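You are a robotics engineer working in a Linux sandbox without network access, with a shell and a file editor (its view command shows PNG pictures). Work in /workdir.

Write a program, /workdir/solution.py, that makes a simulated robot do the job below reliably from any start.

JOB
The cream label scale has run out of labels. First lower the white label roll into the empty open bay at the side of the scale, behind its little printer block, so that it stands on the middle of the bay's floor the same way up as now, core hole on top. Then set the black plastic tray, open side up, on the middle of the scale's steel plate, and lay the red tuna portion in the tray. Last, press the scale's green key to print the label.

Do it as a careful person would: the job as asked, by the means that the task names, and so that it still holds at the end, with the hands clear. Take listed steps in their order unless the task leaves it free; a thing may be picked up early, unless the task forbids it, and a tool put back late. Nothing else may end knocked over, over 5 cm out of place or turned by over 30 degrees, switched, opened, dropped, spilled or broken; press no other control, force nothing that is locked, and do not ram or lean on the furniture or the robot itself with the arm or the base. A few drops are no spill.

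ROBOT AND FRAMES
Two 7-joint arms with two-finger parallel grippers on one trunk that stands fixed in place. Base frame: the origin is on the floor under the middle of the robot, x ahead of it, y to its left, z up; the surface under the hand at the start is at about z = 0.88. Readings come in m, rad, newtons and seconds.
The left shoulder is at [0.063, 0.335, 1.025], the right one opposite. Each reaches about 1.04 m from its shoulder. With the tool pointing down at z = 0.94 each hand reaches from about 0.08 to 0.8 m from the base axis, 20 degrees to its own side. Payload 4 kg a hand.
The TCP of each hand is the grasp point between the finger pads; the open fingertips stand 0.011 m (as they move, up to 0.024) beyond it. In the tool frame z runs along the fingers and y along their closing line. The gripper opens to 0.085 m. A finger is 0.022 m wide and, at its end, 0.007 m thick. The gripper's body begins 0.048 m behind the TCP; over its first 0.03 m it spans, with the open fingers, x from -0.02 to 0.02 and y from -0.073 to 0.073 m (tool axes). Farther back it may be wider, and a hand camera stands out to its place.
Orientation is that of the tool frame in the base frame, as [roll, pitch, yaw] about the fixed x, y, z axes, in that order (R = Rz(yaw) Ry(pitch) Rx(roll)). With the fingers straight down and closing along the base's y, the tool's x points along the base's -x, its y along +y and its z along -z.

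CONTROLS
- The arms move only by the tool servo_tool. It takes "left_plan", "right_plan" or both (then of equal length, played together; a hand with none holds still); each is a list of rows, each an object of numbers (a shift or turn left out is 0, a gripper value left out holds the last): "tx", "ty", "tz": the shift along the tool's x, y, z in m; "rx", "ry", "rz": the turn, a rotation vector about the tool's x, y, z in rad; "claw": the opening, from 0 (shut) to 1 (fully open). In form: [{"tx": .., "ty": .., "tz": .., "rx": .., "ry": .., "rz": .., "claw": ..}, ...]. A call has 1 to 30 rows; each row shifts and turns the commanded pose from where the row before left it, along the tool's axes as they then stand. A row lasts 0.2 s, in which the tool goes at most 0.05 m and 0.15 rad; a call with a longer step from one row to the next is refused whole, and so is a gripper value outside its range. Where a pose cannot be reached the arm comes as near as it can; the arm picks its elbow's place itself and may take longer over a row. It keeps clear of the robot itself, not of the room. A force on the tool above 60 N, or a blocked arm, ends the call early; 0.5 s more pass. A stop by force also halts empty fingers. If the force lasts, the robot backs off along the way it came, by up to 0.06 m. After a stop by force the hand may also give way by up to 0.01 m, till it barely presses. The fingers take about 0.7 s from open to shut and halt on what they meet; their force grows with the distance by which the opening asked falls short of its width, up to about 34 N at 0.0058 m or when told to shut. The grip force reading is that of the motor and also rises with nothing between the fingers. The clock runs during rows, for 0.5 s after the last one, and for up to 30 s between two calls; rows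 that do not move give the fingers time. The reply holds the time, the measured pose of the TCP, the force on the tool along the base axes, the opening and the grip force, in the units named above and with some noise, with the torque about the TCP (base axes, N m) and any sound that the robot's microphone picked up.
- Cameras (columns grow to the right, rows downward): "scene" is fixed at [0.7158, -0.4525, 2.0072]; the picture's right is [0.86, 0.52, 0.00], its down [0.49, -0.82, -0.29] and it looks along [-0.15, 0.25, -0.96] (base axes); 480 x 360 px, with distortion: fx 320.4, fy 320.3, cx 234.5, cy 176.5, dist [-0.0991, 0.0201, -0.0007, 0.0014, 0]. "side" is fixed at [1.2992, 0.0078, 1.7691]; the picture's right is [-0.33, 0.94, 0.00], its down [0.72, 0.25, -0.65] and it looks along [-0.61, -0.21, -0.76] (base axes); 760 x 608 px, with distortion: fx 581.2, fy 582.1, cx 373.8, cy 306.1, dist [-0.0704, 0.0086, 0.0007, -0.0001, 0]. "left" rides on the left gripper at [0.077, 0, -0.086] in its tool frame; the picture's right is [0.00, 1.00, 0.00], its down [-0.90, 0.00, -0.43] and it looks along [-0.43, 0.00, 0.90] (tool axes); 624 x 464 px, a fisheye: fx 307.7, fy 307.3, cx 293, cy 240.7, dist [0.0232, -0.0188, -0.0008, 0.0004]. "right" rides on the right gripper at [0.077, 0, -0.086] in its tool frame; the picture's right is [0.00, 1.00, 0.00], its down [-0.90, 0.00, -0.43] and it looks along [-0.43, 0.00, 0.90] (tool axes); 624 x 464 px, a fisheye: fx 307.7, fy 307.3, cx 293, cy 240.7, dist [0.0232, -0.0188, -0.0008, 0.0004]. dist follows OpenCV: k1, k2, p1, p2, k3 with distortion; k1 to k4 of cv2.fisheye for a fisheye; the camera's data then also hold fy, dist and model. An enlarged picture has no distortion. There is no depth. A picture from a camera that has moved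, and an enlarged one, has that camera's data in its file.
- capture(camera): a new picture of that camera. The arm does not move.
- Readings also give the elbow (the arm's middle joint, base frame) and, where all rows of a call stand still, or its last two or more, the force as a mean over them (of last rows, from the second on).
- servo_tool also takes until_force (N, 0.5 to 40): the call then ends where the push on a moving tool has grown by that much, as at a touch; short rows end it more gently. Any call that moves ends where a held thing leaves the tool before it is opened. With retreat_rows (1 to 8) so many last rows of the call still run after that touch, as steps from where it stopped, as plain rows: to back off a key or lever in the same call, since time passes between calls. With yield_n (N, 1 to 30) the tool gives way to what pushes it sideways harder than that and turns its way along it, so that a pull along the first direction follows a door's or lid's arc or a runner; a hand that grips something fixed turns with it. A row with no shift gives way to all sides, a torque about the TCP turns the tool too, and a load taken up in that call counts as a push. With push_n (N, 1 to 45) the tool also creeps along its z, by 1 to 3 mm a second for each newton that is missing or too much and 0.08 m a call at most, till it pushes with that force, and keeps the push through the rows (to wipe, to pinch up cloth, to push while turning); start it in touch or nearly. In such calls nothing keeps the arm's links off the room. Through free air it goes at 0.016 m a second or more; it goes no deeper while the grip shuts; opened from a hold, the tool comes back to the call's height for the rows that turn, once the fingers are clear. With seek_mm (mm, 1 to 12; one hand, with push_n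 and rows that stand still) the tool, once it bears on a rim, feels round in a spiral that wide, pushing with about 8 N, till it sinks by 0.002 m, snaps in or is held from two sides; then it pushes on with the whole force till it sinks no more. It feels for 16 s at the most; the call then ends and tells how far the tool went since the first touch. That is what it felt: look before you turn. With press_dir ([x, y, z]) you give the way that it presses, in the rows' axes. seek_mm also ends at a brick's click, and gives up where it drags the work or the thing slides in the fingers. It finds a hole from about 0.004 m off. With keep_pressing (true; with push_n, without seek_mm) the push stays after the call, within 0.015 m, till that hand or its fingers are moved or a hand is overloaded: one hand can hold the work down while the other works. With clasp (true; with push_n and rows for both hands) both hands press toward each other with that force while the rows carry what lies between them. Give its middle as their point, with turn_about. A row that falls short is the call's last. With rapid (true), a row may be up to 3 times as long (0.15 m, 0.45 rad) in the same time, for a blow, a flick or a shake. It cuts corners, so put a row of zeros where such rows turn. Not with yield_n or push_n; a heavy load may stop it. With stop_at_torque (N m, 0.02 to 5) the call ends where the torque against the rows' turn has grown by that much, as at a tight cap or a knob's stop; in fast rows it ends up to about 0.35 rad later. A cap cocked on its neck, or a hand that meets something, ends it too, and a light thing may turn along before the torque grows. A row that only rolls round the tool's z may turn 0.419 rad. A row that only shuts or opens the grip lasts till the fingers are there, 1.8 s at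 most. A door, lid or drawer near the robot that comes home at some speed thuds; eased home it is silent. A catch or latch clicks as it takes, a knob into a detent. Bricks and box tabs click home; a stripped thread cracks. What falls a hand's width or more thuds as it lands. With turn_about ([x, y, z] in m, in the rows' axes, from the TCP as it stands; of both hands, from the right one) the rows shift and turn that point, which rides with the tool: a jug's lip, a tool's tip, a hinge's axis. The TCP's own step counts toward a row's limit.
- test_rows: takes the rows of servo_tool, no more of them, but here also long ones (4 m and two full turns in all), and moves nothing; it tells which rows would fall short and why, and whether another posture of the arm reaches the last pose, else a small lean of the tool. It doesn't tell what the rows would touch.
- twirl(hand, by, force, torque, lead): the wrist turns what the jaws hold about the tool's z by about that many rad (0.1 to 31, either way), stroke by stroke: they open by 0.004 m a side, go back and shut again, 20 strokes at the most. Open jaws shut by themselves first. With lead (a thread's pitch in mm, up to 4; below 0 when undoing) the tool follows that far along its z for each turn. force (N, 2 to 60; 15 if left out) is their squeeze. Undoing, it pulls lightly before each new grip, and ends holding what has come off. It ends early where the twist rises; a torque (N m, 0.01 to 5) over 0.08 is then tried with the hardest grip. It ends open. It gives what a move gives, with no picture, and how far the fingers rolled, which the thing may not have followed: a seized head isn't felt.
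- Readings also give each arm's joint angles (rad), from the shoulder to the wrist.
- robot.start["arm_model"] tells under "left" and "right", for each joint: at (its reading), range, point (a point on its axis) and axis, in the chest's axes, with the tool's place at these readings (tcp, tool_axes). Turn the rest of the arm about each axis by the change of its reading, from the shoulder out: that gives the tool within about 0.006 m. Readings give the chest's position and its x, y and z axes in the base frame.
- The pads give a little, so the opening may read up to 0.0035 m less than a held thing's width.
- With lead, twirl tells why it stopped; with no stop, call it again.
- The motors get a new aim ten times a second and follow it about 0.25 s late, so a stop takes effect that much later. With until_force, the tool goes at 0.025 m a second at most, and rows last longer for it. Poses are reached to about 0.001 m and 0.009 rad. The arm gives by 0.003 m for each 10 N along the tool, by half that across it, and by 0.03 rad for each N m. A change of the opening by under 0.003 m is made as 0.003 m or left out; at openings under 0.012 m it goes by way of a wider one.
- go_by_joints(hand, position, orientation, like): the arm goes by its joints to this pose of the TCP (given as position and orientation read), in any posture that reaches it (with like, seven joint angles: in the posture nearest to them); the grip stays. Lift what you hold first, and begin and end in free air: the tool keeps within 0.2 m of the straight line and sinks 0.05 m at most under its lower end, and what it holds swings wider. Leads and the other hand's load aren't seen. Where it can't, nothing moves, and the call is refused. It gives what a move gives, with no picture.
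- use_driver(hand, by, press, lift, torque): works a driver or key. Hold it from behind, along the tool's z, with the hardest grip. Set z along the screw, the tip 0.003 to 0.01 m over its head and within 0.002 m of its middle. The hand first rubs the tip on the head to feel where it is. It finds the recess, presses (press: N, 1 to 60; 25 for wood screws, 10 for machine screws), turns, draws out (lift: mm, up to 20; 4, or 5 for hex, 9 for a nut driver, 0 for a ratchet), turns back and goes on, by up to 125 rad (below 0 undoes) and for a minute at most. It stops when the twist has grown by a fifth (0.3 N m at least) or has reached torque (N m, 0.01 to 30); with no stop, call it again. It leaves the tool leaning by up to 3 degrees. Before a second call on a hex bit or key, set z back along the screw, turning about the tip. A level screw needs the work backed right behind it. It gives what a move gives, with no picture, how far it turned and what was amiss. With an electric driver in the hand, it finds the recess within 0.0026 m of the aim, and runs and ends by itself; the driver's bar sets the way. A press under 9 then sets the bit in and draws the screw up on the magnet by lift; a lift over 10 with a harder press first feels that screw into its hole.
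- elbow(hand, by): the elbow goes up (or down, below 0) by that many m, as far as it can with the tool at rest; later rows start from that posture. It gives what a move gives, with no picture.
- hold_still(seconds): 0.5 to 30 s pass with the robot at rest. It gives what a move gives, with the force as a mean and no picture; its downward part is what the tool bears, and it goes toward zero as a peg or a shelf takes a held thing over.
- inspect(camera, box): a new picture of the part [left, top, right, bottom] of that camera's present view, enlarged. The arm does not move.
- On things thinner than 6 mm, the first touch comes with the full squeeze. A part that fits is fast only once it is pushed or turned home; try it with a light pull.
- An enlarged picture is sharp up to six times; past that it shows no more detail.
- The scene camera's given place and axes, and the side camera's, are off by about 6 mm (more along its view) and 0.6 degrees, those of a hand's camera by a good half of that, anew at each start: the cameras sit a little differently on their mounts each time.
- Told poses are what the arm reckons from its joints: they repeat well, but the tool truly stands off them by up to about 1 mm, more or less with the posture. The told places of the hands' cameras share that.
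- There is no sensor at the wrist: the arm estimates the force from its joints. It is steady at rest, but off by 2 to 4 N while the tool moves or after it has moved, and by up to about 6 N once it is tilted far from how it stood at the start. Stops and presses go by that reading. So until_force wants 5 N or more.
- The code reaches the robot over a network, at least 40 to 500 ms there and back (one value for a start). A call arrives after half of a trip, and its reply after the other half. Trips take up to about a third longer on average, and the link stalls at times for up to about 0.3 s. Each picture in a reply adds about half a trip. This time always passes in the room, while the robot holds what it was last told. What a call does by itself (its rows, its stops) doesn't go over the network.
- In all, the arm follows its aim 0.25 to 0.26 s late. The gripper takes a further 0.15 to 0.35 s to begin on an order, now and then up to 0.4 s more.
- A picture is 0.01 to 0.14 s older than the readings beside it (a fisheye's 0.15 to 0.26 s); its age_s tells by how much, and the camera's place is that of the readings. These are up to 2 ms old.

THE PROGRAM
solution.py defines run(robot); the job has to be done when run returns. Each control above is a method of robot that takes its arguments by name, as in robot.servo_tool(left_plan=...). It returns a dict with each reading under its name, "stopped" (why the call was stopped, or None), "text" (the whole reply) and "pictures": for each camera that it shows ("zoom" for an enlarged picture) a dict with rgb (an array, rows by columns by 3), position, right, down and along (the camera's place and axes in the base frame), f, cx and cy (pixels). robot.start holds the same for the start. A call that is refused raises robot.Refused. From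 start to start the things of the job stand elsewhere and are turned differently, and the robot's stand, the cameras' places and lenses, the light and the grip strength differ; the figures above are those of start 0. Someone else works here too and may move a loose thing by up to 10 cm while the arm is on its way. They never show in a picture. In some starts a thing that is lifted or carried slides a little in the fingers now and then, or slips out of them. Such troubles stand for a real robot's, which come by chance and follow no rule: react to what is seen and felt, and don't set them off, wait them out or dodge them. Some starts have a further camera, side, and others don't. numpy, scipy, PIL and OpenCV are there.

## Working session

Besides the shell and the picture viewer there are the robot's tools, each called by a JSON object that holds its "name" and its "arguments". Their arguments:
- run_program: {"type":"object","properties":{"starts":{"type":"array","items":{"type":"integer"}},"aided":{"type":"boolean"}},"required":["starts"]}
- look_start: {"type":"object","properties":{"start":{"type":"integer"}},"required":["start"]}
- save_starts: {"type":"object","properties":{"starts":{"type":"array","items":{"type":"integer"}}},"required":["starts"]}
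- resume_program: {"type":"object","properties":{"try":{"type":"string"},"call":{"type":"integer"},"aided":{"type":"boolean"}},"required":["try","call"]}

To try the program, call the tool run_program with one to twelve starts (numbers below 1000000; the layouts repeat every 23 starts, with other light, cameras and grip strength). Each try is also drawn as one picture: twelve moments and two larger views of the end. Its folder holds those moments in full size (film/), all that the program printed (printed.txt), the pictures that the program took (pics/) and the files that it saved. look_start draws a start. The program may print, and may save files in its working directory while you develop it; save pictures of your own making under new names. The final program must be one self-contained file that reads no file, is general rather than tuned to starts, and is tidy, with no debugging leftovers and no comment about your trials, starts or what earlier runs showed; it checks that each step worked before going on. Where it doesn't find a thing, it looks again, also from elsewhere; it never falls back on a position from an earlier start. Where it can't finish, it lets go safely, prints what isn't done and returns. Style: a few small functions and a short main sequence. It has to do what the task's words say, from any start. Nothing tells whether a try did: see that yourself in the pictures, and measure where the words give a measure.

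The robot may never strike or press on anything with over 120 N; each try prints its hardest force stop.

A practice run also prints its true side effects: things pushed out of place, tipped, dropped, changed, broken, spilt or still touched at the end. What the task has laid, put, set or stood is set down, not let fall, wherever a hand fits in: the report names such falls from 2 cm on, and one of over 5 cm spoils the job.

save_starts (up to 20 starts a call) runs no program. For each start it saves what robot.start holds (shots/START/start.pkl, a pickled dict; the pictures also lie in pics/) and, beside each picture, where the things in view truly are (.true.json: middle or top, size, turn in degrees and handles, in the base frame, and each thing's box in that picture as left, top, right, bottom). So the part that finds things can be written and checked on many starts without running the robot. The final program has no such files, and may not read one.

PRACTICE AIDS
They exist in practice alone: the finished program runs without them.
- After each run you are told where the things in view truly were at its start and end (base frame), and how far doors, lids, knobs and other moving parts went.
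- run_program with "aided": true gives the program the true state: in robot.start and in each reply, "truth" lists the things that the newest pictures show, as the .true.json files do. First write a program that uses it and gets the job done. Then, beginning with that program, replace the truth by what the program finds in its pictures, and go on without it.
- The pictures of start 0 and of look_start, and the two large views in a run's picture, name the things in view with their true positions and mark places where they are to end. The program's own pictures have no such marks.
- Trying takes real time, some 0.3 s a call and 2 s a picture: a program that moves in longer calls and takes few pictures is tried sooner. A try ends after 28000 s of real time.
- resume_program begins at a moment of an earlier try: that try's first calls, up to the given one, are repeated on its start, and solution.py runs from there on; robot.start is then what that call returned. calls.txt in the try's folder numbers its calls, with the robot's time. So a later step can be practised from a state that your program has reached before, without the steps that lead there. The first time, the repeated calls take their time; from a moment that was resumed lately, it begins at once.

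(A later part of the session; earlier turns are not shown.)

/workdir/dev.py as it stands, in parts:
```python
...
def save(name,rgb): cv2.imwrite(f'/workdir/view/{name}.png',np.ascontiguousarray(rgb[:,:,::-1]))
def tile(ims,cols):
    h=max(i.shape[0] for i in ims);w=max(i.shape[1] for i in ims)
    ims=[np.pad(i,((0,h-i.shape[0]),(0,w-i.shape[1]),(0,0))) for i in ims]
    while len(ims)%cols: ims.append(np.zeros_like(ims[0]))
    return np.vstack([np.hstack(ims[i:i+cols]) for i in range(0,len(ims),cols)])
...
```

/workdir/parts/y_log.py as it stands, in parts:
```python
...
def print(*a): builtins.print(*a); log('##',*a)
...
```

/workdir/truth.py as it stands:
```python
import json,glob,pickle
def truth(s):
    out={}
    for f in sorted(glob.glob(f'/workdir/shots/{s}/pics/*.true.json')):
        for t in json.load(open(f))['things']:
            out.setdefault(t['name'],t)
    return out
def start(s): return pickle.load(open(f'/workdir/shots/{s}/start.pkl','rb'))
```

```bash
cd /workdir; for r in runs/00[567]*; do echo == $r; cat $r/printed.txt | grep -i "claw\|grip\|gap" | cut -c1-220 | head -30; done | head -120
```

```text
== runs/005_start3
joints [-0.11 -0.19 -0.02  1.55 -0.02  1.58  0.1 ] 0.0000 right t 7.5 [0.3497, -0.3501, 1.2004] [3.138, -0.199, 0.004] F [-0.1, 2.4, 1.4] None T [-0.35, 0.28, 0.04] gap 0.0853 0.0 q [-0.063, -0.187, 0.019, 1.548, -0.01, 
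joints [-0.37  0.21 -0.07  1.62  0.01  1.32  0.29] 0.0000 left t 16.5 [0.4309, 0.4483, 1.0503] [3.138, -0.003, 0.004] F [3.0, 1.5, 2.6] None T [-0.27, 0.38, -0.1] gap 0.0853 0.1 q [-0.379, 0.204, -0.079, 1.616, 0.012, 1.
claw 0.56 left t 18.4 [0.4309, 0.4483, 1.0502] [3.138, -0.003, 0.004] F [3.0, 1.4, 2.6] [2.99, 1.48, 2.62] T [-0.27, 0.38, -0.1] gap 0.0473 0.2 q [-0.379, 0.204, -0.079, 1.616, 0.012, 1.319, 0.295] None []
hold left t 19.7 [0.4309, 0.4483, 1.0502] [3.138, -0.003, 0.004] F [3.0, 1.5, 2.6] [2.98, 1.47, 2.61] T [-0.27, 0.38, -0.09] gap 0.0473 0.0 q [-0.379, 0.204, -0.079, 1.616, 0.012, 1.319, 0.295] None []
line left t 21.0 [0.4302, 0.4483, 0.9751] [3.138, -0.002, 0.004] F [1.0, 1.2, 3.1] None T [0.06, -0.14, -0.06] gap 0.0473 0.1 q [-0.375, 0.267, -0.075, 1.789, 0.017, 1.086, 0.291] None []
line left t 23.0 [0.4309, 0.4477, 0.9611] [3.137, -0.002, 0.004] F [1.1, 0.5, 4.8] None T [-0.2, 0.15, -0.09] gap 0.0473 0.1 q [-0.374, 0.286, -0.075, 1.813, 0.019, 1.044, 0.29] stopped in row 5 (left hand): the force on
claw 0 left t 25.4 [0.4318, 0.4472, 0.9639] [-3.138, -0.004, 0.0] F [2.9, -1.7, 7.5] [2.34, -0.92, 6.87] T [-0.04, 0.38, -0.18] gap 0.0 27.3 q [-0.367, 0.281, -0.075, 1.81, 0.026, 1.047, 0.283] None []
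hold left t 26.7 [0.4318, 0.4472, 0.9639] [-3.138, -0.004, 0.0] F [2.9, -1.6, 7.6] [2.9, -1.67, 7.52] T [-0.04, 0.37, -0.19] gap 0.0 28.2 q [-0.367, 0.281, -0.075, 1.81, 0.026, 1.047, 0.283] None []
line left t 27.8 [0.4307, 0.4496, 1.0111] [-3.14, -0.002, 0.0] F [0.6, 1.5, 1.8] None T [-0.33, 0.09, -0.2] gap 0.0 30.0 q [-0.37, 0.232, -0.072, 1.71, 0.019, 1.199, 0.293] stopped in row 2 (left hand): the held thing le
hold left t 29.1 [0.4307, 0.4496, 1.0111] [-3.14, 0.0, 0.0] F [0.7, 1.5, 1.8] [0.64, 1.51, 1.84] T [-0.33, 0.1, -0.2] gap 0.0 30.1 q [-0.37, 0.234, -0.072, 1.709, 0.019, 1.201, 0.293] None []
line left t 31.3 [0.431, 0.4482, 0.964] [-3.141, 0.005, 0.002] F [0.7, 0.0, 1.1] None T [-0.13, -0.08, -0.05] gap 0.0 29.4 q [-0.365, 0.286, -0.07, 1.803, 0.024, 1.058, 0.284] stopped in row 3 (left hand): the force on t
line left t 32.4 [0.4315, 0.4481, 0.964] [-3.141, 0.003, 0.0] F [0.7, 0.0, 3.6] None T [-0.17, -0.06, -0.06] gap 0.0 29.5 q [-0.363, 0.286, -0.07, 1.803, 0.024, 1.058, 0.284] stopped in row 2 (left hand): the force on th
hold left t 33.7 [0.4315, 0.4481, 0.964] [-3.141, 0.003, 0.0] F [1.2, 0.1, 0.8] [1.17, 0.06, 1.18] T [-0.17, -0.01, -0.07] gap 0.0 29.8 q [-0.363, 0.286, -0.07, 1.803, 0.024, 1.058, 0.284] None ['stops so far: 1, the har
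claw 0.5 left t 35.6 [0.4315, 0.4481, 0.964] [-3.141, 0.003, 0.0] F [1.3, 0.3, 0.7] [1.24, 0.2, 0.83] T [-0.12, 0.11, -0.05] gap 0.0429 0.2 q [-0.363, 0.286, -0.07, 1.803, 0.024, 1.058, 0.284] None ['stops so far: 1, the
line left t 36.9 [0.4306, 0.448, 1.0497] [-3.14, 0.002, 0.0] F [1.6, 0.4, 1.3] None T [-0.11, 0.15, -0.11] gap 0.0429 0.1 q [-0.363, 0.206, -0.065, 1.616, 0.016, 1.323, 0.295] None ['stops so far: 1, the hardest at 60 N'
joints [-0.83  0.67 -0.3   0.92  0.18  1.58  1.45] 0.0000 left t 41.8 [0.4947, 0.6951, 1.0494] [3.142, 0.002, -0.852] F [0.5, -0.3, 0.9] None T [-0.14, -0.05, -0.01] gap 0.0429 0.0 q [-0.817, 0.663, -0.269, 0.923, 0.166,
claw 0.45 left t 43.4 [0.4947, 0.6952, 1.0507] [-3.14, 0.002, -0.852] F [0.3, 0.0, 0.7] [0.33, 0.0, 0.7] T [-0.17, -0.19, 0.03] gap 0.038 0.1 q [-0.817, 0.663, -0.269, 0.922, 0.166, 1.574, 1.454] None ['stops so far: 1, 
line left t 45.0 [0.4954, 0.695, 0.9598] [3.142, 0.002, -0.852] F [-0.2, 0.6, 2.8] None T [-0.2, -0.14, -0.25] gap 0.038 0.1 q [-0.829, 0.698, -0.262, 1.15, 0.175, 1.314, 1.433] None ['stops so far: 1, the hardest at 60 
line left t 47.4 [0.4947, 0.6961, 0.9215] [-3.14, 0.002, -0.852] F [0.9, -0.2, 2.2] None T [-0.06, 0.02, -0.15] gap 0.038 0.0 q [-0.833, 0.73, -0.255, 1.218, 0.183, 1.215, 1.428] None ['stops so far: 1, the hardest at 60
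claw 0 left t 49.6 [0.4962, 0.6966, 0.9277] [-3.108, 0.002, -0.85] F [0.0, -1.6, 7.8] [0.24, -1.01, 5.22] T [0.64, -0.6, -0.22] gap 0.0039 33.8 q [-0.834, 0.705, -0.257, 1.246, 0.185, 1.178, 1.422] None ['stops so far: 1
hold left t 50.9 [0.4963, 0.6967, 0.9279] [-3.107, 0.002, -0.85] F [0.3, -1.4, 7.8] [0.25, -1.51, 7.77] T [0.69, -0.58, -0.21] gap 0.0039 33.2 q [-0.834, 0.705, -0.257, 1.248, 0.185, 1.178, 1.422] None ['stops so far: 1,
line left t 52.8 [0.4947, 0.6961, 0.9946] [3.142, 0.002, -0.852] F [1.3, 0.2, 1.2] None T [-0.04, 0.16, 0.01] gap 0.0029 32.7 q [-0.826, 0.679, -0.26, 1.072, 0.166, 1.41, 1.445] None ['stops so far: 1, the hardest at 60 
hold left t 54.1 [0.4945, 0.6961, 0.9943] [3.142, 0.002, -0.852] F [1.2, 0.2, 1.1] [1.22, 0.13, 1.06] T [-0.03, 0.14, 0.0] gap 0.0029 32.7 q [-0.826, 0.679, -0.26, 1.072, 0.166, 1.408, 1.445] None ['stops so far: 1, the 
line left t 56.2 [0.4951, 0.6951, 0.9448] [3.142, 0.002, -0.852] F [-0.2, 0.8, 0.8] None T [-0.17, 0.04, -0.11] gap 0.0029 32.8 q [-0.829, 0.709, -0.255, 1.18, 0.175, 1.274, 1.433] None ['stops so far: 1, the hardest at 
line left t 58.0 [0.4964, 0.6957, 0.9346] [-3.124, 0.002, -0.852] F [-2.1, 1.0, 3.7] None T [-0.14, -0.69, -0.05] gap 0.0029 32.2 q [-0.829, 0.709, -0.253, 1.216, 0.178, 1.222, 1.428] stopped in row 5 (left hand): the fo
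hold left t 59.3 [0.4954, 0.6954, 0.9351] [-3.129, 0.002, -0.854] F [-1.8, 0.0, 4.5] [-1.3, 0.56, 4.07] T [0.25, -0.6, -0.25] gap 0.0029 32.6 q [-0.831, 0.709, -0.255, 1.211, 0.178, 1.23, 1.431] None ['stops so far: 1, t
claw 0.4 left t 61.0 [0.4957, 0.6951, 0.9336] [-3.141, 0.002, -0.853] F [-1.2, 1.0, 2.7] [-1.33, 0.76, 3.08] T [-0.24, -0.38, -0.14] gap 0.0341 0.2 q [-0.827, 0.721, -0.253, 1.196, 0.176, 1.248, 1.433] None ['stops so fa
line left t 62.6 [0.4946, 0.6955, 1.0509] [-3.141, 0.0, -0.853] F [0.1, 0.4, 2.6] None T [-0.03, -0.19, -0.31] gap 0.0341 0.0 q [-0.812, 0.663, -0.257, 0.918, 0.157, 1.576, 1.464] None ['stops so far: 1, the hardest at 6
joints [-1.12  0.62  0.05  1.05 -0.03  1.48 -0.22] 0.0000 left t 68.7 [0.2879, 0.8378, 1.0299] [3.141, 0.002, 1.395] F [1.9, 0.6, 2.7] None T [-0.15, -0.14, -0.19] gap 0.0341 0.1 q [-1.127, 0.618, 0.049, 1.044, -0.028, 1
claw 1 left t 70.8 [0.2881, 0.8377, 1.03] [3.141, 0.0, 1.395] F [1.9, 0.5, 2.7] [1.87, 0.58, 2.76] T [-0.11, -0.13, -0.19] gap 0.0853 0.1 q [-1.127, 0.616, 0.049, 1.044, -0.028, 1.482, -0.225] None ['stops so far: 1, the
== runs/006_start26
joints [-0.11 -0.19 -0.01  1.55 -0.02  1.58  0.1 ] 0.0000 right t 7.6 [0.35, -0.3503, 1.2001] [3.136, -0.201, 0.002] F [-2.3, -0.2, -0.3] None T [0.13, -0.31, 0.11] gap 0.0852 0.0 q [-0.087, -0.188, 0.002, 1.55, -0.014, 
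joints [-1.13  0.62  0.05  1.04 -0.03  1.48 -0.23] 0.0000 left t 15.6 [0.288, 0.8384, 1.0301] [-3.14, 0.002, 1.396] F [1.3, 0.6, -2.9] None T [-0.28, -0.02, 0.16] gap 0.0852 0.1 q [-1.124, 0.62, 0.054, 1.04, -0.03, 1.485
claw 1 left t 16.9 [0.2881, 0.8383, 1.0299] [-3.138, 0.002, 1.396] F [1.2, 0.6, -2.9] [1.25, 0.59, -2.87] T [-0.29, -0.04, 0.13] gap 0.0852 0.1 q [-1.124, 0.62, 0.054, 1.04, -0.03, 1.485, -0.227] None []
line left t 18.3 [0.288, 0.8372, 0.9396] [-3.138, 0.002, 1.396] F [1.7, 0.4, -2.0] None T [-0.02, 0.11, 0.08] gap 0.0852 0.0 q [-1.119, 0.668, 0.059, 1.246, -0.037, 1.23, -0.22] None []
line left t 20.8 [0.2886, 0.8386, 0.9016] [-3.138, 0.002, 1.396] F [1.2, -1.1, 1.9] None T [0.35, 0.11, 0.15] gap 0.0852 0.0 q [-1.117, 0.707, 0.061, 1.304, -0.042, 1.134, -0.216] None []
claw 0.823529411764706 left t 22.6 [0.2885, 0.8386, 0.9016] [-3.138, 0.002, 1.396] F [1.0, -1.2, 1.9] [1.06, -1.13, 1.87] T [0.36, 0.09, 0.15] gap 0.0703 0.1 q [-1.117, 0.707, 0.061, 1.304, -0.042, 1.134, -0.216] None []
claw 0.7823529411764706 left t 23.9 [0.2885, 0.8386, 0.9016] [-3.138, 0.002, 1.396] F [1.1, -1.1, 1.8] [1.06, -1.14, 1.87] T [0.35, 0.11, 0.16] gap 0.0665 0.1 q [-1.117, 0.707, 0.061, 1.304, -0.042, 1.134, -0.216] None [
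claw 0.7411764705882352 left t 25.2 [0.2885, 0.8386, 0.9018] [-3.138, 0.002, 1.396] F [1.0, -1.0, 2.4] [1.06, -1.13, 2.12] T [0.35, 0.09, 0.14] gap 0.0641 1.7 q [-1.117, 0.707, 0.061, 1.304, -0.04, 1.136, -0.216] None []
claw 0.7 left t 27.0 [0.2885, 0.8386, 0.9025] [-3.14, 0.0, 1.396] F [1.3, -0.9, 3.0] [1.25, -0.97, 2.59] T [0.32, 0.07, 0.12] gap 0.0619 7.1 q [-1.117, 0.705, 0.061, 1.302, -0.042, 1.136, -0.216] None []
claw 0.6588235294117647 left t 28.5 [0.2884, 0.8387, 0.903] [-3.14, 0.0, 1.396] F [1.5, -0.7, 3.5] [0.97, -0.99, 4.03] T [0.28, 0.14, 0.09] gap 0.0605 17.2 q [-1.117, 0.705, 0.061, 1.304, -0.042, 1.134, -0.215] None []
claw 0.6117647058823529 left t 30.1 [0.2884, 0.8389, 0.9037] [-3.14, -0.002, 1.395] F [1.4, -0.7, 4.0] [0.72, -0.88, 4.54] T [0.32, 0.14, 0.09] gap 0.0569 19.8 q [-1.117, 0.703, 0.061, 1.304, -0.04, 1.134, -0.215] None [
claw 0.0 left t 31.9 [0.2886, 0.839, 0.9058] [-3.138, -0.003, 1.4] F [-1.0, -2.2, 7.0] [0.31, -1.91, 6.29] T [0.33, -0.12, 0.07] gap 0.0451 36.8 q [-1.114, 0.702, 0.063, 1.3, -0.04, 1.14, -0.222] None []
line left t 33.3 [0.2875, 0.8371, 0.9565] [-3.138, 0.0, 1.398] F [-0.3, 0.0, -2.7] None T [0.12, -0.31, 0.12] gap 0.0413 35.1 q [-1.112, 0.651, 0.07, 1.222, -0.042, 1.271, -0.218] None []
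hold left t 34.6 [0.2875, 0.8372, 0.9563] [-3.138, -0.002, 1.398] F [-0.3, 0.0, -2.7] [-0.28, 0.04, -2.72] T [0.13, -0.31, 0.13] gap 0.0413 35.9 q [-1.112, 0.651, 0.07, 1.222, -0.042, 1.269, -0.216] None []
line left t 37.1 [0.3878, 0.7379, 0.9605] [-3.141, 0.002, 1.396] F [-1.0, 0.0, -3.2] None T [-0.01, -0.31, 0.09] gap 0.0413 35.4 q [-0.883, 0.574, 0.024, 1.347, -0.016, 1.222, -0.487] None []
line left t 38.8 [0.2879, 0.8384, 0.9601] [-3.141, 0.0, 1.396] F [0.3, 0.2, -1.3] None T [0.01, -0.12, -0.04] gap 0.0413 35.1 q [-1.122, 0.653, 0.054, 1.206, -0.035, 1.285, -0.22] None []
hold left t 40.2 [0.288, 0.8385, 0.9599] [-3.141, 0.002, 1.396] F [0.1, 0.5, -1.2] [0.13, 0.4, -1.21] T [0.03, -0.13, -0.09] gap 0.0408 35.2 q [-1.124, 0.654, 0.054, 1.204, -0.035, 1.285, -0.22] None []
line left t 41.7 [0.2878, 0.8381, 0.9241] [-3.141, 0.002, 1.396] F [0.9, 0.9, -1.9] None T [0.06, -0.01, 0.41] gap 0.0408 35.3 q [-1.122, 0.682, 0.056, 1.271, -0.038, 1.192, -0.216] None []
line left t 43.9 [0.2878, 0.8385, 0.9063] [-3.141, 0.0, 1.396] F [1.9, -0.5, -1.3] None T [0.37, 0.19, 0.28] gap 0.0413 35.5 q [-1.119, 0.7, 0.059, 1.3, -0.04, 1.143, -0.215] stopped in row 8 (left hand): the force on th
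hold left t 45.3 [0.2879, 0.8386, 0.9063] [-3.14, 0.0, 1.396] F [2.0, -0.2, -1.6] [1.83, -0.84, -0.66] T [0.31, 0.17, 0.26] gap 0.0413 35.2 q [-1.119, 0.7, 0.059, 1.3, -0.04, 1.143, -0.215] None []
claw 1 left t 47.2 [0.2878, 0.8386, 0.9064] [-3.14, 0.0, 1.396] F [1.9, -0.6, -0.3] [1.8, -0.59, -0.36] T [0.35, 0.18, 0.24] gap 0.0852 0.0 q [-1.119, 0.7, 0.059, 1.299, -0.04, 1.145, -0.216] None []
line left t 48.8 [0.2882, 0.8372, 1.0004] [-3.14, 0.0, 1.396] F [0.0, -0.6, 0.9] None T [0.18, -0.1, 0.15] gap 0.0852 0.1 q [-1.112, 0.627, 0.073, 1.124, -0.042, 1.395, -0.218] None []
== runs/006_start3
joints [-0.11 -0.19 -0.02  1.55 -0.02  1.58  0.1 ] 0.0000 right t 7.5 [0.3497, -0.3501, 1.2004] [3.138, -0.199, 0.004] F [-0.1, 2.4, 1.4] None T [-0.35, 0.28, 0.04] gap 0.0853 0.0 q [-0.063, -0.187, 0.019, 1.548, -0.01, 
joints [-0.29  0.19 -0.06  1.64  0.01  1.32  0.23] 0.0000 left t 16.4 [0.4307, 0.4202, 1.0499] [3.138, 0.002, 0.0] F [2.8, 0.2, 3.7] None T [-0.26, 0.37, 0.04] gap 0.0853 0.1 q [-0.332, 0.19, -0.108, 1.635, 0.019, 1.318,
line left t 17.6 [0.4317, 0.4202, 0.9654] [3.138, 0.002, 0.0] F [1.5, -0.8, 4.9] None T [0.29, 0.15, -0.15] gap 0.0853 0.2 q [-0.281, 0.267, -0.047, 1.824, 0.012, 1.054, 0.229] None []
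line left t 21.0 [0.43, 0.42, 0.9146] [3.138, 0.002, 0.0] F [0.5, 0.7, 2.2] None T [-0.08, 0.06, -0.01] gap 0.0853 0.0 q [-0.279, 0.333, -0.045, 1.92, 0.016, 0.89, 0.227] None []
claw 0 left t 23.0 [0.4304, 0.4199, 0.9154] [3.14, 0.0, 0.0] F [1.2, 1.0, 3.7] [0.25, 0.46, 3.81] T [0.0, 0.06, -0.03] gap 0.0801 37.2 q [-0.279, 0.333, -0.045, 1.918, 0.016, 0.89, 0.227] None []
hold left t 24.3 [0.4305, 0.42, 0.9154] [3.14, 0.0, 0.0] F [0.5, 1.2, 6.4] [0.83, 0.55, 5.26] T [-0.39, 0.13, 0.02] gap 0.0801 37.0 q [-0.279, 0.333, -0.045, 1.918, 0.016, 0.892, 0.225] None []
line left t 25.8 [0.4308, 0.4196, 0.9994] [3.138, 0.0, 0.0] F [1.4, -1.4, 2.8] None T [0.28, 0.02, -0.3] gap 0.0684 1.1 q [-0.279, 0.227, -0.044, 1.758, 0.007, 1.159, 0.232] stopped in row 3 (left hand): the held thing l
hold left t 27.1 [0.4308, 0.4196, 0.9994] [3.138, 0.0, 0.0] F [1.6, -1.3, 2.6] [1.65, -1.3, 2.59] T [0.23, 0.03, -0.31] gap 0.0 30.5 q [-0.279, 0.227, -0.044, 1.758, 0.007, 1.159, 0.232] None []
line left t 28.8 [0.431, 0.4196, 0.9641] [3.138, 0.004, 0.0] F [-0.8, -0.7, 5.4] None T [0.0, -0.33, -0.09] gap 0.0099 0.1 q [-0.278, 0.267, -0.044, 1.826, 0.01, 1.052, 0.23] stopped in row 3 (left hand): the force on th
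line left t 30.0 [0.431, 0.42, 0.9641] [3.138, 0.005, 0.0] F [-0.9, -0.3, 3.7] None T [-0.08, -0.1, -0.17] gap 0.006 0.1 q [-0.278, 0.269, -0.042, 1.826, 0.01, 1.054, 0.232] stopped in row 2 (left hand): the force on the
hold left t 31.3 [0.431, 0.42, 0.9642] [3.138, 0.005, 0.0] F [-1.5, -0.3, 6.1] [-1.04, -0.26, 3.94] T [-0.05, -0.11, -0.16] gap 0.006 0.1 q [-0.278, 0.269, -0.042, 1.826, 0.009, 1.054, 0.232] None ['stops so far: 1, the 
claw 1 left t 33.4 [0.4309, 0.4198, 0.9642] [3.137, 0.005, 0.0] F [-1.1, -0.4, 3.2] [-1.07, -0.38, 3.36] T [-0.09, -0.13, -0.17] gap 0.0853 0.1 q [-0.278, 0.269, -0.044, 1.826, 0.009, 1.054, 0.232] None ['stops so far: 1
line left t 34.7 [0.431, 0.4199, 1.0499] [3.136, 0.003, 0.0] F [1.3, 0.1, 2.1] None T [-0.19, 0.16, -0.16] gap 0.0853 0.0 q [-0.276, 0.19, -0.038, 1.634, 0.003, 1.323, 0.236] None ['stops so far: 1, the hardest at 60 N']
joints [-1.12  0.62  0.05  1.05 -0.03  1.48 -0.22] 0.0000 left t 38.3 [0.2883, 0.838, 1.0298] [-3.139, 0.003, 1.398] F [2.1, 0.1, 4.1] None T [-0.26, 0.31, -0.2] gap 0.0853 0.0 q [-1.124, 0.62, 0.056, 1.04, -0.031, 1.485
claw 1 left t 39.6 [0.2883, 0.838, 1.0299] [-3.138, 0.002, 1.396] F [1.9, 0.0, 4.4] [1.95, 0.04, 4.42] T [-0.24, 0.26, -0.23] gap 0.0853 0.0 q [-1.122, 0.618, 0.056, 1.042, -0.03, 1.484, -0.225] None ['stops so far: 1, t
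line left t 40.9 [0.2878, 0.8382, 0.9396] [-3.138, 0.003, 1.396] F [0.8, -1.7, 2.9] None T [0.24, 0.01, -0.14] gap 0.0853 0.1 q [-1.119, 0.67, 0.061, 1.243, -0.037, 1.234, -0.218] None ['stops so far: 1, the hardest at 6
line left t 43.4 [0.2876, 0.8384, 0.9012] [-3.138, 0.002, 1.396] F [0.4, -0.5, 1.2] None T [0.08, -0.03, 0.02] gap 0.0853 0.0 q [-1.117, 0.707, 0.063, 1.306, -0.042, 1.134, -0.213] None ['stops so far: 1, the hardest at 
claw 0.8 left t 45.6 [0.2876, 0.8385, 0.9014] [-3.138, 0.002, 1.396] F [0.5, -0.5, 1.2] [0.45, -0.48, 1.19] T [0.09, -0.03, 0.0] gap 0.0684 0.0 q [-1.117, 0.705, 0.063, 1.306, -0.042, 1.134, -0.213] None ['stops so far: 
claw 0.7529411764705882 left t 47.0 [0.2879, 0.8384, 0.9016] [-3.139, 0.002, 1.396] F [0.2, -0.7, 1.0] [0.43, -0.66, 1.05] T [0.06, -0.07, -0.01] gap 0.0647 1.2 q [-1.117, 0.705, 0.063, 1.306, -0.042, 1.134, -0.213] None
claw 0.7058823529411764 left t 48.8 [0.2878, 0.8383, 0.902] [-3.139, 0.002, 1.396] F [0.0, -0.5, 2.1] [0.12, -0.66, 1.62] T [0.05, -0.1, -0.01] gap 0.0619 7.1 q [-1.117, 0.705, 0.063, 1.304, -0.042, 1.136, -0.213] None [
line left t 50.1 [0.288, 0.8379, 0.9594] [-3.139, 0.002, 1.396] F [2.5, 0.3, -0.4] None T [-0.08, 0.3, -0.19] gap 0.0619 6.5 q [-1.114, 0.653, 0.072, 1.208, -0.044, 1.285, -0.215] None ['stops so far: 1, the hardest at 6
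hold left t 51.4 [0.288, 0.8379, 0.9595] [-3.139, 0.002, 1.396] F [2.5, 0.3, -0.4] [2.48, 0.34, -0.38] T [-0.09, 0.3, -0.19] gap 0.0619 6.9 q [-1.114, 0.653, 0.072, 1.208, -0.044, 1.285, -0.215] None ['stops so far: 1, t
line left t 53.6 [0.3885, 0.7374, 0.9607] [-3.138, 0.0, 1.395] F [0.1, -0.6, 0.2] None T [0.0, 0.01, -0.1] gap 0.0619 7.0 q [-0.876, 0.574, 0.031, 1.347, -0.016, 1.223, -0.489] None ['stops so far: 1, the hardest at 60 N
line left t 55.5 [0.2877, 0.8387, 0.9592] [-3.14, 0.002, 1.396] F [2.2, 0.7, -0.4] None T [-0.02, 0.09, -0.17] gap 0.0619 6.9 q [-1.121, 0.654, 0.059, 1.206, -0.037, 1.285, -0.218] None ['stops so far: 1, the hardest at 
hold left t 56.8 [0.288, 0.8385, 0.9593] [-3.14, 0.002, 1.396] F [2.3, 0.7, -0.3] [2.24, 0.75, -0.35] T [-0.01, 0.09, -0.16] gap 0.0619 6.3 q [-1.121, 0.654, 0.059, 1.206, -0.037, 1.285, -0.218] None ['stops so far: 1, t
line left t 58.1 [0.2874, 0.8381, 0.9238] [-3.14, 0.002, 1.396] F [0.7, 0.3, 1.2] None T [-0.03, 0.0, -0.1] gap 0.0619 6.4 q [-1.119, 0.682, 0.061, 1.271, -0.04, 1.192, -0.215] None ['stops so far: 1, the hardest at 60 N
line left t 60.6 [0.2881, 0.8388, 0.9018] [-3.14, -0.001, 1.396] F [1.7, 0.3, 2.5] None T [-0.11, 0.01, 0.09] gap 0.0619 6.7 q [-1.115, 0.703, 0.063, 1.309, -0.044, 1.129, -0.215] stopped in row 9 (left hand): the force 
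hold left t 61.9 [0.2881, 0.8388, 0.9018] [-3.14, -0.001, 1.396] F [1.7, 0.3, 2.4] [1.68, 0.28, 2.39] T [-0.09, 0.01, 0.07] gap 0.0619 6.6 q [-1.115, 0.703, 0.063, 1.309, -0.044, 1.129, -0.215] None ['stops so far: 1, th
claw 1 left t 63.8 [0.2881, 0.8388, 0.9018] [-3.14, -0.001, 1.396] F [1.7, 0.1, 2.8] [1.65, 0.08, 2.66] T [-0.1, 0.0, 0.07] gap 0.0853 0.1 q [-1.115, 0.703, 0.063, 1.309, -0.044, 1.129, -0.215] None ['stops so far: 1, th
line left t 65.3 [0.2881, 0.8378, 1.0006] [-3.14, -0.001, 1.396] F [0.9, 0.4, 1.8] None T [-0.19, -0.12, -0.26] gap 0.0853 0.0 q [-1.11, 0.625, 0.079, 1.124, -0.044, 1.393, -0.215] None ['stops so far: 1, the hardest at 
== runs/007_start26
claw 0 23.5 [0.4314, 0.4203, 0.9154] [1.1, -2.4, -2.7] 0.0799 44.0  []
claw 1 37.1 [0.4312, 0.4193, 0.9154] [2.7, -1.2, 1.2] 0.0852 0.0  []
claw 0 45.3 [0.4315, 0.419, 0.9153] [1.8, -0.6, 1.0] 0.0799 43.2  []
claw 1 58.5 [0.43, 0.4198, 0.9152] [-0.3, -0.7, -1.5] 0.0852 0.0  []
claw 0 66.6 [0.4296, 0.4199, 0.915] [1.4, -1.2, 1.8] 0.0799 43.3  []
claw 1 80.3 [0.4298, 0.4199, 0.9153] [0.8, 0.0, -1.2] 0.0852 0.0  []
== runs/007_start3
claw 0 23.2 [0.4305, 0.4202, 0.9151] [0.4, 1.3, 2.7] 0.0801 37.3  []
claw 1 27.9 [0.4309, 0.4199, 0.999] [1.6, -1.4, 0.3] 0.0853 0.1  []
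claw 0 35.3 [0.4318, 0.4203, 0.9159] [1.1, 1.4, 2.4] 0.0796 37.5  []
claw 1 39.5 [0.4302, 0.4201, 0.9758] [1.3, 0.2, 1.7] 0.0853 0.1  []
claw 0 46.9 [0.4309, 0.4194, 0.9154] [0.3, 0.8, 3.7] 0.0796 38.2  []
claw 1 51.6 [0.431, 0.4206, 0.9933] [1.5, -0.9, 1.0] 0.0853 0.1  []
== runs/007_start49
claw 0 22.9 [0.4311, 0.42, 0.9146] [-1.2, 1.3, 2.1] 0.08 21.8  []
claw 1 35.1 [0.4315, 0.4197, 0.9147] [-1.1, -0.8, 1.1] 0.0853 0.1  []
claw 0 42.4 [0.4316, 0.4194, 0.9156] [-2.0, -0.1, 1.1] 0.08 22.1  []
claw 1 54.7 [0.4311, 0.4203, 0.9155] [-0.5, 1.2, -0.4] 0.0853 0.1  []
claw 0 62.3 [0.4311, 0.42, 0.9155] [0.2, 0.3, -0.3] 0.08 21.6  []
claw 1 66.3 [0.431, 0.4198, 0.9764] [-2.3, 0.5, -0.3] 0.0853 0.0  []
== runs/007_start72
claw 0 23.7 [0.4308, 0.4195, 0.916] [0.1, -1.1, -0.1] 0.08 42.7  []
claw 1 33.7 [0.4304, 0.419, 1.0005] [0.9, -1.2, -2.1] 0.085 0.1  []
claw 0 42.5 [0.4293, 0.449, 0.9145] [-0.2, -1.2, -0.2] 0.0796 42.5  []
claw 1 56.1 [0.4301, 0.449, 0.9149] [-0.3, -1.3, -1.2] 0.085 0.1  []
claw 0 64.7 [0.4313, 0.4493, 0.9159] [0.4, -1.0, 1.4] 0.0796 42.0  []
claw 1 78.7 [0.4317, 0.4495, 0.9162] [0.0, -1.0, 0.5] 0.085 0.2  []
```

```bash
cd /workdir; python -c "
from dev import *
ims=[cv2.imread(f'runs/008_start9/pics/{n}.png')[:,:,::-1] for n in ['077_left','086_left','107_left','187_left']]
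save('t9',tile(ims,2))
"; cat runs/008_start9/pics/077_left.json; ls runs/008_start9/pics | tail -20; sed -n 72,80p runs/008_start9/calls.txt;  grep -n "PLAN tuna" runs/008_start1/log.txt | cut -c1-200;  grep -n "gap 0.06\|gap 0.05" runs/008_start1/log.txt | cut -c1-230
```

```text
{"position": [0.8108, 0.4154, 1.2212], "right": [0.0055, -0.9909, 0.1347], "down": [-0.9991, -0.011, -0.0402], "along": [0.0414, -0.1343, -0.9901], "f": 307.7, "cx": 293.0, "cy": 240.7, "fy": 307.3, "dist": [0.0232, -0.0188, -0.0008, 0.0004], "model": "fisheye", "age_s": 0.232}221_scene.json
221_scene.png
226_left.json
226_left.png
239_scene.json
239_scene.png
244_left.json
244_left.png
258_scene.json
258_scene.png
263_left.json
263_left.png
277_scene.json
277_scene.png
282_left.json
282_left.png
296_scene.json
296_scene.png
301_left.json
301_left.png
72 148.5 s servo_tool
73 150.4 s servo_tool
74 153.2 s servo_tool
75 154.7 s servo_tool
76 156.1 s servo_tool
77 159.5 s go_by_joints
78 162.4 s go_by_joints
79 162.6 s capture
80 165.4 s go_by_joints
58:PLAN tuna from [ 0.432 -0.483  0.88 ] 81: left w=0.80 tilt=27 az=-99 end=[0.42 0.02 0.88] -30 via=[] q=[-0.   0.9 -0.6  0.9  0.8  1.2 -1.1] 7.8s
81:PLAN tuna from [0.419 0.019 0.88 ] -31: right w=0.47 tilt=27 az=-31 end=[-0.001 -0.001  0.987] 180 via=[] q=[-0.3  0.6 -0.8  1.5 -0.1  1.1  1.4] 0.3s
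101:PLAN tuna from [0.425 0.054 0.88 ] -76: left w=0.96 tilt=0 az=-76 end=[0.42 0.02 0.88] -30 via=[] q=[ 0.8  0.6  0.   1.2 -0.   1.4 -1.8] 8.5s
131:PLAN tuna from [0.421 0.02  0.88 ] -28: right w=0.47 tilt=27 az=-28 end=[-0.001 -0.001  0.987] 180 via=[] q=[-0.2  0.6 -0.8  1.5 -0.1  1.1  1.5] 0.5s
65:62 t=138 servo l 3  [ 0.432 -0.48   0.906] F [1.9 1.3 1.8] gap 0.0633 3.1 q [-0.02  0.99 -0.44  0.9   0.82  1.07 -1.12] dq=0.00 arm_clear=0.079  
66:63 t=140 servo l 3  [ 0.432 -0.479  0.906] F [1.5 1.8 1.8] gap 0.0616 6.6 q [-0.02  0.99 -0.44  0.9   0.82  1.07 -1.12] dq=0.00 arm_clear=0.079  
67:64 t=142 servo l 10  [ 0.431 -0.371  0.931] F [ 2.1  1.7 -1.3] gap 0.0616 6.6 q [-0.11  0.78 -0.6   1.33  0.86  0.85 -0.96] dq=0.01 arm_clear=0.104  
68:65 t=146 servo l 13  [ 0.429 -0.241  0.93 ] F [-0.7  1.7 -3.2] gap 0.0616 6.2 q [-0.35  0.77 -0.98  1.6   0.84  0.69 -0.32] dq=0.01 arm_clear=0.104  
69:66 t=149 servo l 13  [ 0.426 -0.113  0.929] F [-0.1 -1.  -2. ] gap 0.0616 6.1 q [-0.37  0.96 -1.3   1.59  0.8   0.88  0.3 ] dq=0.01 arm_clear=0.103  
70:67 t=151 servo l 7  [0.423 0.018 0.93 ] F [-0.1 -0.6 -3.3] gap 0.0612 5.5 q [-0.15  0.83 -1.23  1.74  0.83  0.73 -0.  ] dq=0.01 arm_clear=0.104  
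71:68 t=153 servo l 7 6 [0.422 0.018 0.908] F [ 0.3 -0.4 -2.2] gap 0.0616 5.7 q [-0.12  0.84 -1.17  1.78  0.88  0.66 -0.04] dq=0.01 arm_clear=0.081 stopped in row 7 (left hand): the force on the tool changed by as much as w 
88:84 t=187 servo r 3  [0.417 0.021 0.905] F [ 2.1 -2.1  0.4] gap 0.0636 2.3 q [-0.14  0.69 -0.74  1.68 -0.03  0.81  1.38] dq=0.00 arm_clear=0.072  
89:85 t=189 servo r 3  [0.417 0.021 0.905] F [ 2.6 -2.   0.5] gap 0.062 6.4 q [-0.14  0.69 -0.74  1.68 -0.03  0.81  1.38] dq=0.00 arm_clear=0.072  
90:86 t=191 servo r 11  [0.355 0.018 1.002] F [ 2.4 -0.6 -0.5] gap 0.0596 0.1 q [-0.24  0.52 -0.7   1.57 -0.13  0.96  1.2 ] dq=0.20 arm_clear=0.064 stopped in row 7 (right hand): the held thing left the tool; the commanded  
110:102 t=229 servo l 3  [0.425 0.055 0.901] F [ 1.5 -0.3 -0.5] gap 0.0692 2.3 q [ 0.8   0.68 -0.    1.36  0.    1.1  -1.83] dq=0.00 arm_clear=0.086 stopped in row 3 (left hand): the held thing left the tool; the commanded p 
111:103 t=231 servo l 3  [0.424 0.055 0.901] F [ 1.6 -0.6  0.4] gap 0.0608 4.5 q [ 0.8   0.68 -0.    1.36  0.    1.1  -1.83] dq=0.00 arm_clear=0.086  
112:104 t=232 servo l 3  [0.424 0.055 0.902] F [ 0.9 -0.1  2.2] gap 0.0596 9.9 q [ 0.8   0.68 -0.    1.36  0.    1.1  -1.83] dq=0.00 arm_clear=0.086  
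113:105 t=234 servo l 7  [0.424 0.047 0.926] F [ 1.5  1.1 -1.7] gap 0.0592 9.6 q [ 0.81  0.66  0.04  1.31 -0.03  1.18 -1.97] dq=0.01 arm_clear=0.111  
114:106 t=236 servo l 7  [0.422 0.038 0.927] F [ 0.4 -0.1  0.3] gap 0.0592 8.9 q [ 0.84  0.66  0.13  1.31 -0.08  1.18 -2.24] dq=0.01 arm_clear=0.113  
115:107 t=238 servo l 7  [0.422 0.029 0.926] F [1.9 2.1 0.4] gap 0.0592 8.5 q [ 0.87  0.66  0.21  1.31 -0.14  1.18 -2.48] dq=0.01 arm_clear=0.112  
116:108 t=240 servo l 7  [0.42  0.02  0.927] F [ 0.6  1.4 -0.5] gap 0.0592 9.2 q [ 0.85  0.67  0.21  1.3  -0.14  1.19 -2.47] dq=0.01 arm_clear=0.111  
117:109 t=242 servo l 7 6 [0.42  0.02  0.906] F [1.2 1.  0.3] gap 0.0592 9.2 q [ 0.85  0.69  0.21  1.32 -0.14  1.15 -2.46] dq=0.03 arm_clear=0.091 stopped in row 6 (left hand): the force on the tool changed by as much as w 
118:110 t=243 servo l 3 6 [0.42  0.02  0.906] F [ 2.3  0.6 -1.3] gap 0.0592 9.2 q [ 0.85  0.69  0.21  1.32 -0.15  1.14 -2.46] dq=0.03 arm_clear=0.091 stopped in row 3 (left hand): the force on the tool changed by as much as w 
139:127 t=275 servo r 3  [0.419 0.021 0.905] F [ 2.1 -1.4  1.6] gap 0.0628 1.5 q [-0.12  0.7  -0.73  1.66 -0.03  0.85  1.43] dq=0.00 arm_clear=0.073  
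140:128 t=276 servo r 3  [0.419 0.021 0.905] F [ 2.  -1.7 -0.3] gap 0.0612 4.2 q [-0.12  0.7  -0.73  1.66 -0.03  0.85  1.43] dq=0.00 arm_clear=0.073  
141:129 t=278 servo r 3  [0.419 0.021 0.906] F [ 2.1 -2.3  1.2] gap 0.0596 9.2 q [-0.13  0.7  -0.73  1.66 -0.03  0.85  1.43] dq=0.00 arm_clear=0.072  
142:130 t=281 servo r 11  [0.329 0.018 1.002] F [ 1.6 -1.4 -2.3] gap 0.0592 8.7 q [-0.22  0.46 -0.62  1.62 -0.16  0.86  1.04] dq=0.00 arm_clear=0.067  
143:131 t=284 servo r 13  [0.221 0.013 1.034] F [ 0.6 -0.1 -2.7] gap 0.0592 8.8 q [ 0.2   0.34 -0.12  1.59  0.11  0.74 -0.13] dq=0.00 arm_clear=0.092  
144:132 t=287 servo r 13  [0.113 0.004 1.079] F [ 0.8 -1.  -2.5] gap 0.0592 8.6 q [ 0.44  0.64  0.26  0.96  0.26  1.31 -1.07] dq=0.01 arm_clear=0.058  
145:133 t=289 servo r 7  [ 0.002 -0.     1.08 ] F [ 1.1 -0.4 -4.2] gap 0.0592 8.5 q [ 0.23  0.85  0.24  0.56  0.18  1.44 -0.88] dq=0.00 arm_clear=0.048  
146:134 t=294 servo r 16 6 [ 0.004 -0.001  1.014] F [ 0.9 -1.3 -1.3] gap 0.0596 9.3 q [ 0.26  0.84  0.24  0.79  0.19  1.24 -0.94] dq=0.02 arm_clear=0.047 stopped in row 16 (right hand): the force on the tool changed by as much as 
```

View /workdir/view/t9.png

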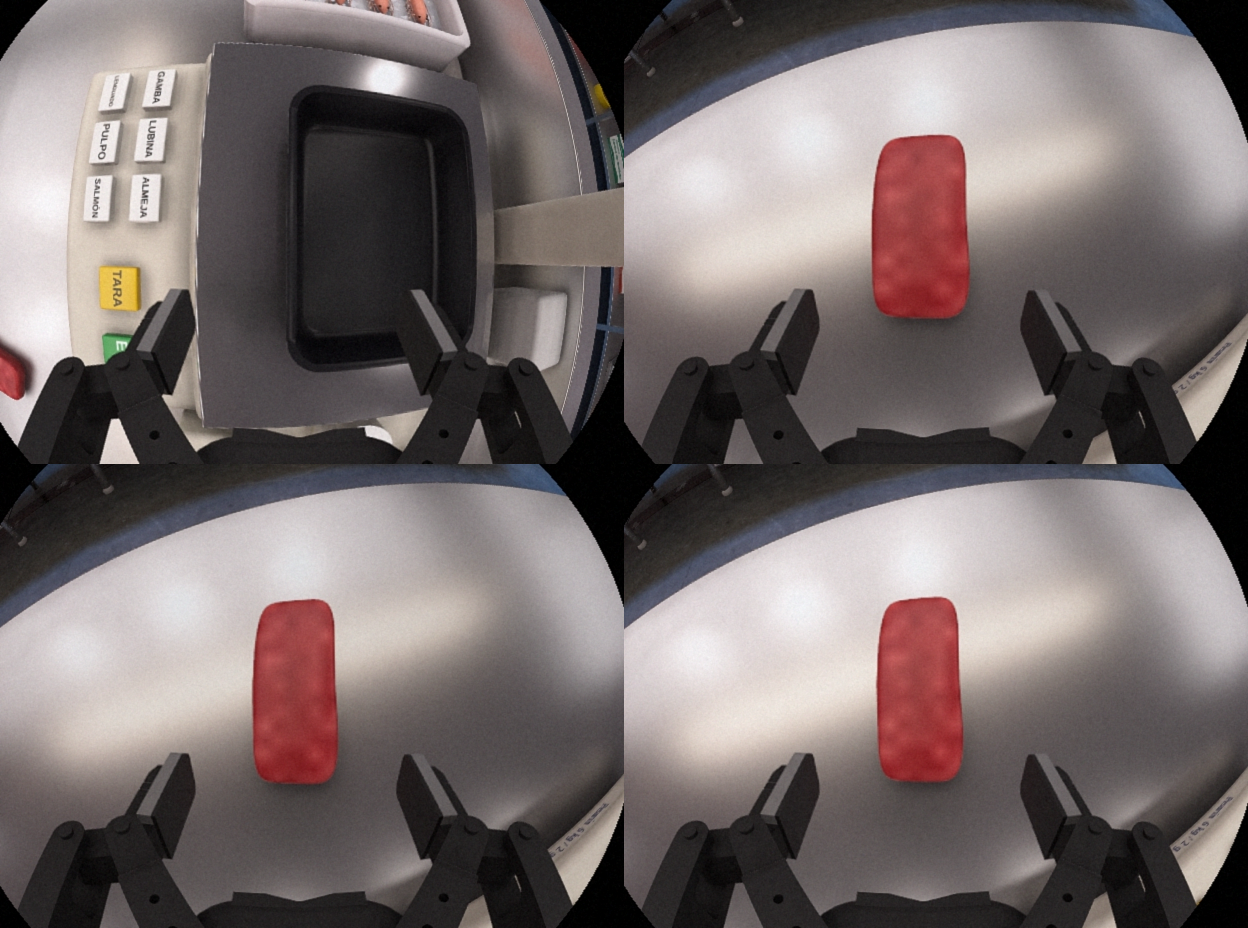

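```bash
cd /workdir; cat > solution.py <<'EOF'
def run(robot):
    def g(w,rows=2):
        r=robot.servo_tool(left_plan=[{'claw':w/0.085}]+[{}]*rows)
        print(f"ask {w:.4f} t={r['time']:.1f} gap {r['left_finger_gap']} F {r['left_grip_force']} {r['left_contact_force']} {(r['stopped'] or '')[:60]}",[l for l in r['text'].split('\n') if 'heard' in l])
    def h():
        r=robot.hold_still(seconds=2); print(f"   hold gap {r['left_finger_gap']} F {r['left_grip_force']}")
    for w in (0.0625,0.0615,0.0605,0.0595,0.0585,0.0575):
        g(0.07); g(w); h()
    g(0.07); g(0.0625); h(); g(0.085)
    r=robot.capture(camera='left'); print([t for t in r['truth'] if 'tuna' in t['name']])
EOF
```

```text
(no output)
```

{"name": "resume_program", "arguments": {"try": "008_start9", "call": 69, "aided": true}}

```text
start 9: the program ran to its end; ended at 190 s after 23 calls; force stops 0; side effects: portion tuna broken; picture: runs/009_start9/film.png
truly, at the start (base frame, m): label roll middle [0.367, 0.169, 0.91], turned -53.0 degrees; label roll bay top [0.593, 0.31, 0.892], turned 180.0 degrees; food tray middle [0.446, 0.566, 0.902], turned -25.0 degrees; label scale plate top [0.83, 0.32, 0.985], turned 180.0 degrees; tuna portion middle [0.639, 0.803, 0.894], turned 72.0 degrees; label scale print key middle [0.705, 0.54, 0.946], slid to -0.0 (shut 0.0, open 0.005)
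truly, at the end (base frame, m): label roll middle [0.593, 0.306, 0.922], turned 15.0 degrees; label roll bay top [0.593, 0.31, 0.892], turned 180.0 degrees; food tray middle [0.831, 0.321, 1.007], turned 0.0 degrees; label scale plate top [0.83, 0.32, 0.985], turned 180.0 degrees; tuna portion middle [0.641, 0.805, 0.894], turned 70.0 degrees; label scale print key middle [0.705, 0.54, 0.946], slid to -0.0 (shut 0.0, open 0.005); label scale tare key middle [0.775, 0.54, 0.946], slid to -0.0 (shut 0.0, open 0.005); label scale salmon key middle [0.858, 0.565, 0.946], slid to -0.0 (shut 0.0, open 0.005); label scale clam key middle [0.858, 0.515, 0.946], slid to -0.0 (shut 0.0, open 0.005); label scale octopus key middle [0.914, 0.565, 0.946], slid to -0.0 (shut 0.0, open 0.005); label scale bass key middle [0.914, 0.515, 0.946], slid to -0.0 (shut 0.0, open 0.005); label scale sole key middle [0.97, 0.565, 0.946], slid to -0.0 (shut 0.0, open 0.005); label scale prawn key middle [0.97, 0.515, 0.946], slid to -0.0 (shut 0.0, open 0.005)
truly, parts that move: label scale print key slides from 0 (shut) to 5 (open) mm: -0 at the start, -0 to -0 on the way, -0 at the end; label scale tare key slides from 0 (shut) to 5 (open) mm: -0 at the start, -0 to -0 on the way, -0 at the end; label scale pan slides from -3 (shut) to 9 (open) mm: -0 at the start, -0 to 0.1 on the way, 0 at the end; label scale clam key slides from 0 (shut) to 5 (open) mm: -0 at the start, -0 to -0 on the way, -0 at the end; label scale salmon key slides from 0 (shut) to 5 (open) mm: -0 at the start, -0 to -0 on the way, -0 at the end; label scale bass key slides from 0 (shut) to 5 (open) mm: -0 at the start, -0 to -0 on the way, -0 at the end; label scale octopus key slides from 0 (shut) to 5 (open)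 mm: -0 at the start, -0 to -0 on the way, -0 at the end; label scale prawn key slides from 0 (shut) to 5 (open) mm: -0 at the start, -0 to -0 on the way, -0 at the end
ask 0.0700 t=144.7 gap 0.0705 F 0.1 [-2.1, -0.8, -0.6]  []
ask 0.0625 t=146.2 gap 0.0632 F 3.2 [-2.7, -0.4, 0.5]  []
   hold gap 0.0632 F 2.9
ask 0.0700 t=150.7 gap 0.0699 F 0.0 [-1.6, -1.1, -0.2]  []
ask 0.0615 t=152.7 gap 0.0624 F 4.9 [-1.4, -0.9, -0.2]  []
   hold gap 0.0624 F 4.4
ask 0.0700 t=157.1 gap 0.0699 F 0.0 [-1.6, -0.8, -0.3]  []
ask 0.0605 t=159.6 gap 0.0608 F 0.1 [-0.9, -0.8, -0.6] stopped in row 3 (left hand): the held thing left the tool;  []
   hold gap 0.0608 F 1.0
ask 0.0700 t=164.1 gap 0.0699 F 0.0 [-0.9, -0.8, -0.6]  []
ask 0.0595 t=165.8 gap 0.0601 F 1.0 [-0.9, -0.7, -0.6]  []
   hold gap 0.0601 F 0.0
ask 0.0700 t=170.3 gap 0.0699 F 0.1 [-0.9, -0.7, -0.6]  []
ask 0.0585 t=172.3 gap 0.0588 F 0.1 [-0.8, -0.4, -0.2] stopped in row 3 (left hand): the held thing left the tool;  []
   hold gap 0.0588 F 0.8
ask 0.0700 t=176.7 gap 0.0699 F 0.1 [-0.8, -0.3, 0.0]  []
ask 0.0575 t=178.4 gap 0.058 F 1.1 [-0.7, -0.4, 0.1]  []
   hold gap 0.058 F 0.9
ask 0.0700 t=182.9 gap 0.0699 F 0.0 [-0.9, -0.4, 0.0]  []
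ask 0.0625 t=184.4 gap 0.0632 F 0.1 [-0.9, -0.4, 0.0]  []
   hold gap 0.0632 F 0.0
ask 0.0850 t=189.1 gap 0.0853 F 0.1 [-0.8, -0.4, -0.1]  []
[{'name': 'tuna portion', 'centre': [0.641, 0.805, 0.894], 'size': [0.131, 0.067, 0.028], 'yaw': 70.0, 'tilt': 0, 'foot_top_z': [0.88, 0.908]}]
```

```bash
cd /workdir; cat > exp_tuna.py <<'EOF'
import numpy as np
H='left'; TILT0=36; TILT=%TILT%; DZ=%DZ%
def run(robot):
    P=H+'_plan'
    def high(t): t=np.radians(t); return 0.004+0.018*np.cos(t)+0.011*np.sin(t)
    def g(w,rows=2):
        r=robot.servo_tool(**{P:[{'claw':w/0.085}]+[{}]*rows})
        if w<0.069: print(f"ask {w:.4f} gap {r[H+'_finger_gap']} F {r[H+'_grip_force']} {r[H+'_contact_force']} {(r['stopped'] or '')[30:60]}")
        return r
    d=np.radians(TILT-TILT0); t=np.radians(TILT); up=high(TILT)-high(TILT0)+DZ
    robot.servo_tool(**{P:[{'tz':-0.01}]+[{'ry':d/8}]*8+[{}]})
    a=np.radians(TILT0)
    fw=0.01*np.sin(a); dn=0.01*np.cos(a)-up
    r=robot.servo_tool(**{P:[{'tz':dn*np.cos(t)+fw*np.sin(t),'tx':-dn*np.sin(t)+fw*np.cos(t)},{},{}]})
    print(r[H+'_position'],r[H+'_orientation'],r['stopped'])
    for w in (0.0625,0.0615,0.0605,0.0595,0.0585,0.0575,0.056,0.054):
        g(0.07); r=g(w)
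        if r['stopped']: break
    g(0.07); g(0.0625)
EOF
sed 's/%TILT%/18/;s/%DZ%/0/' exp_tuna.py > solution.py
```

```text
(no output)
```

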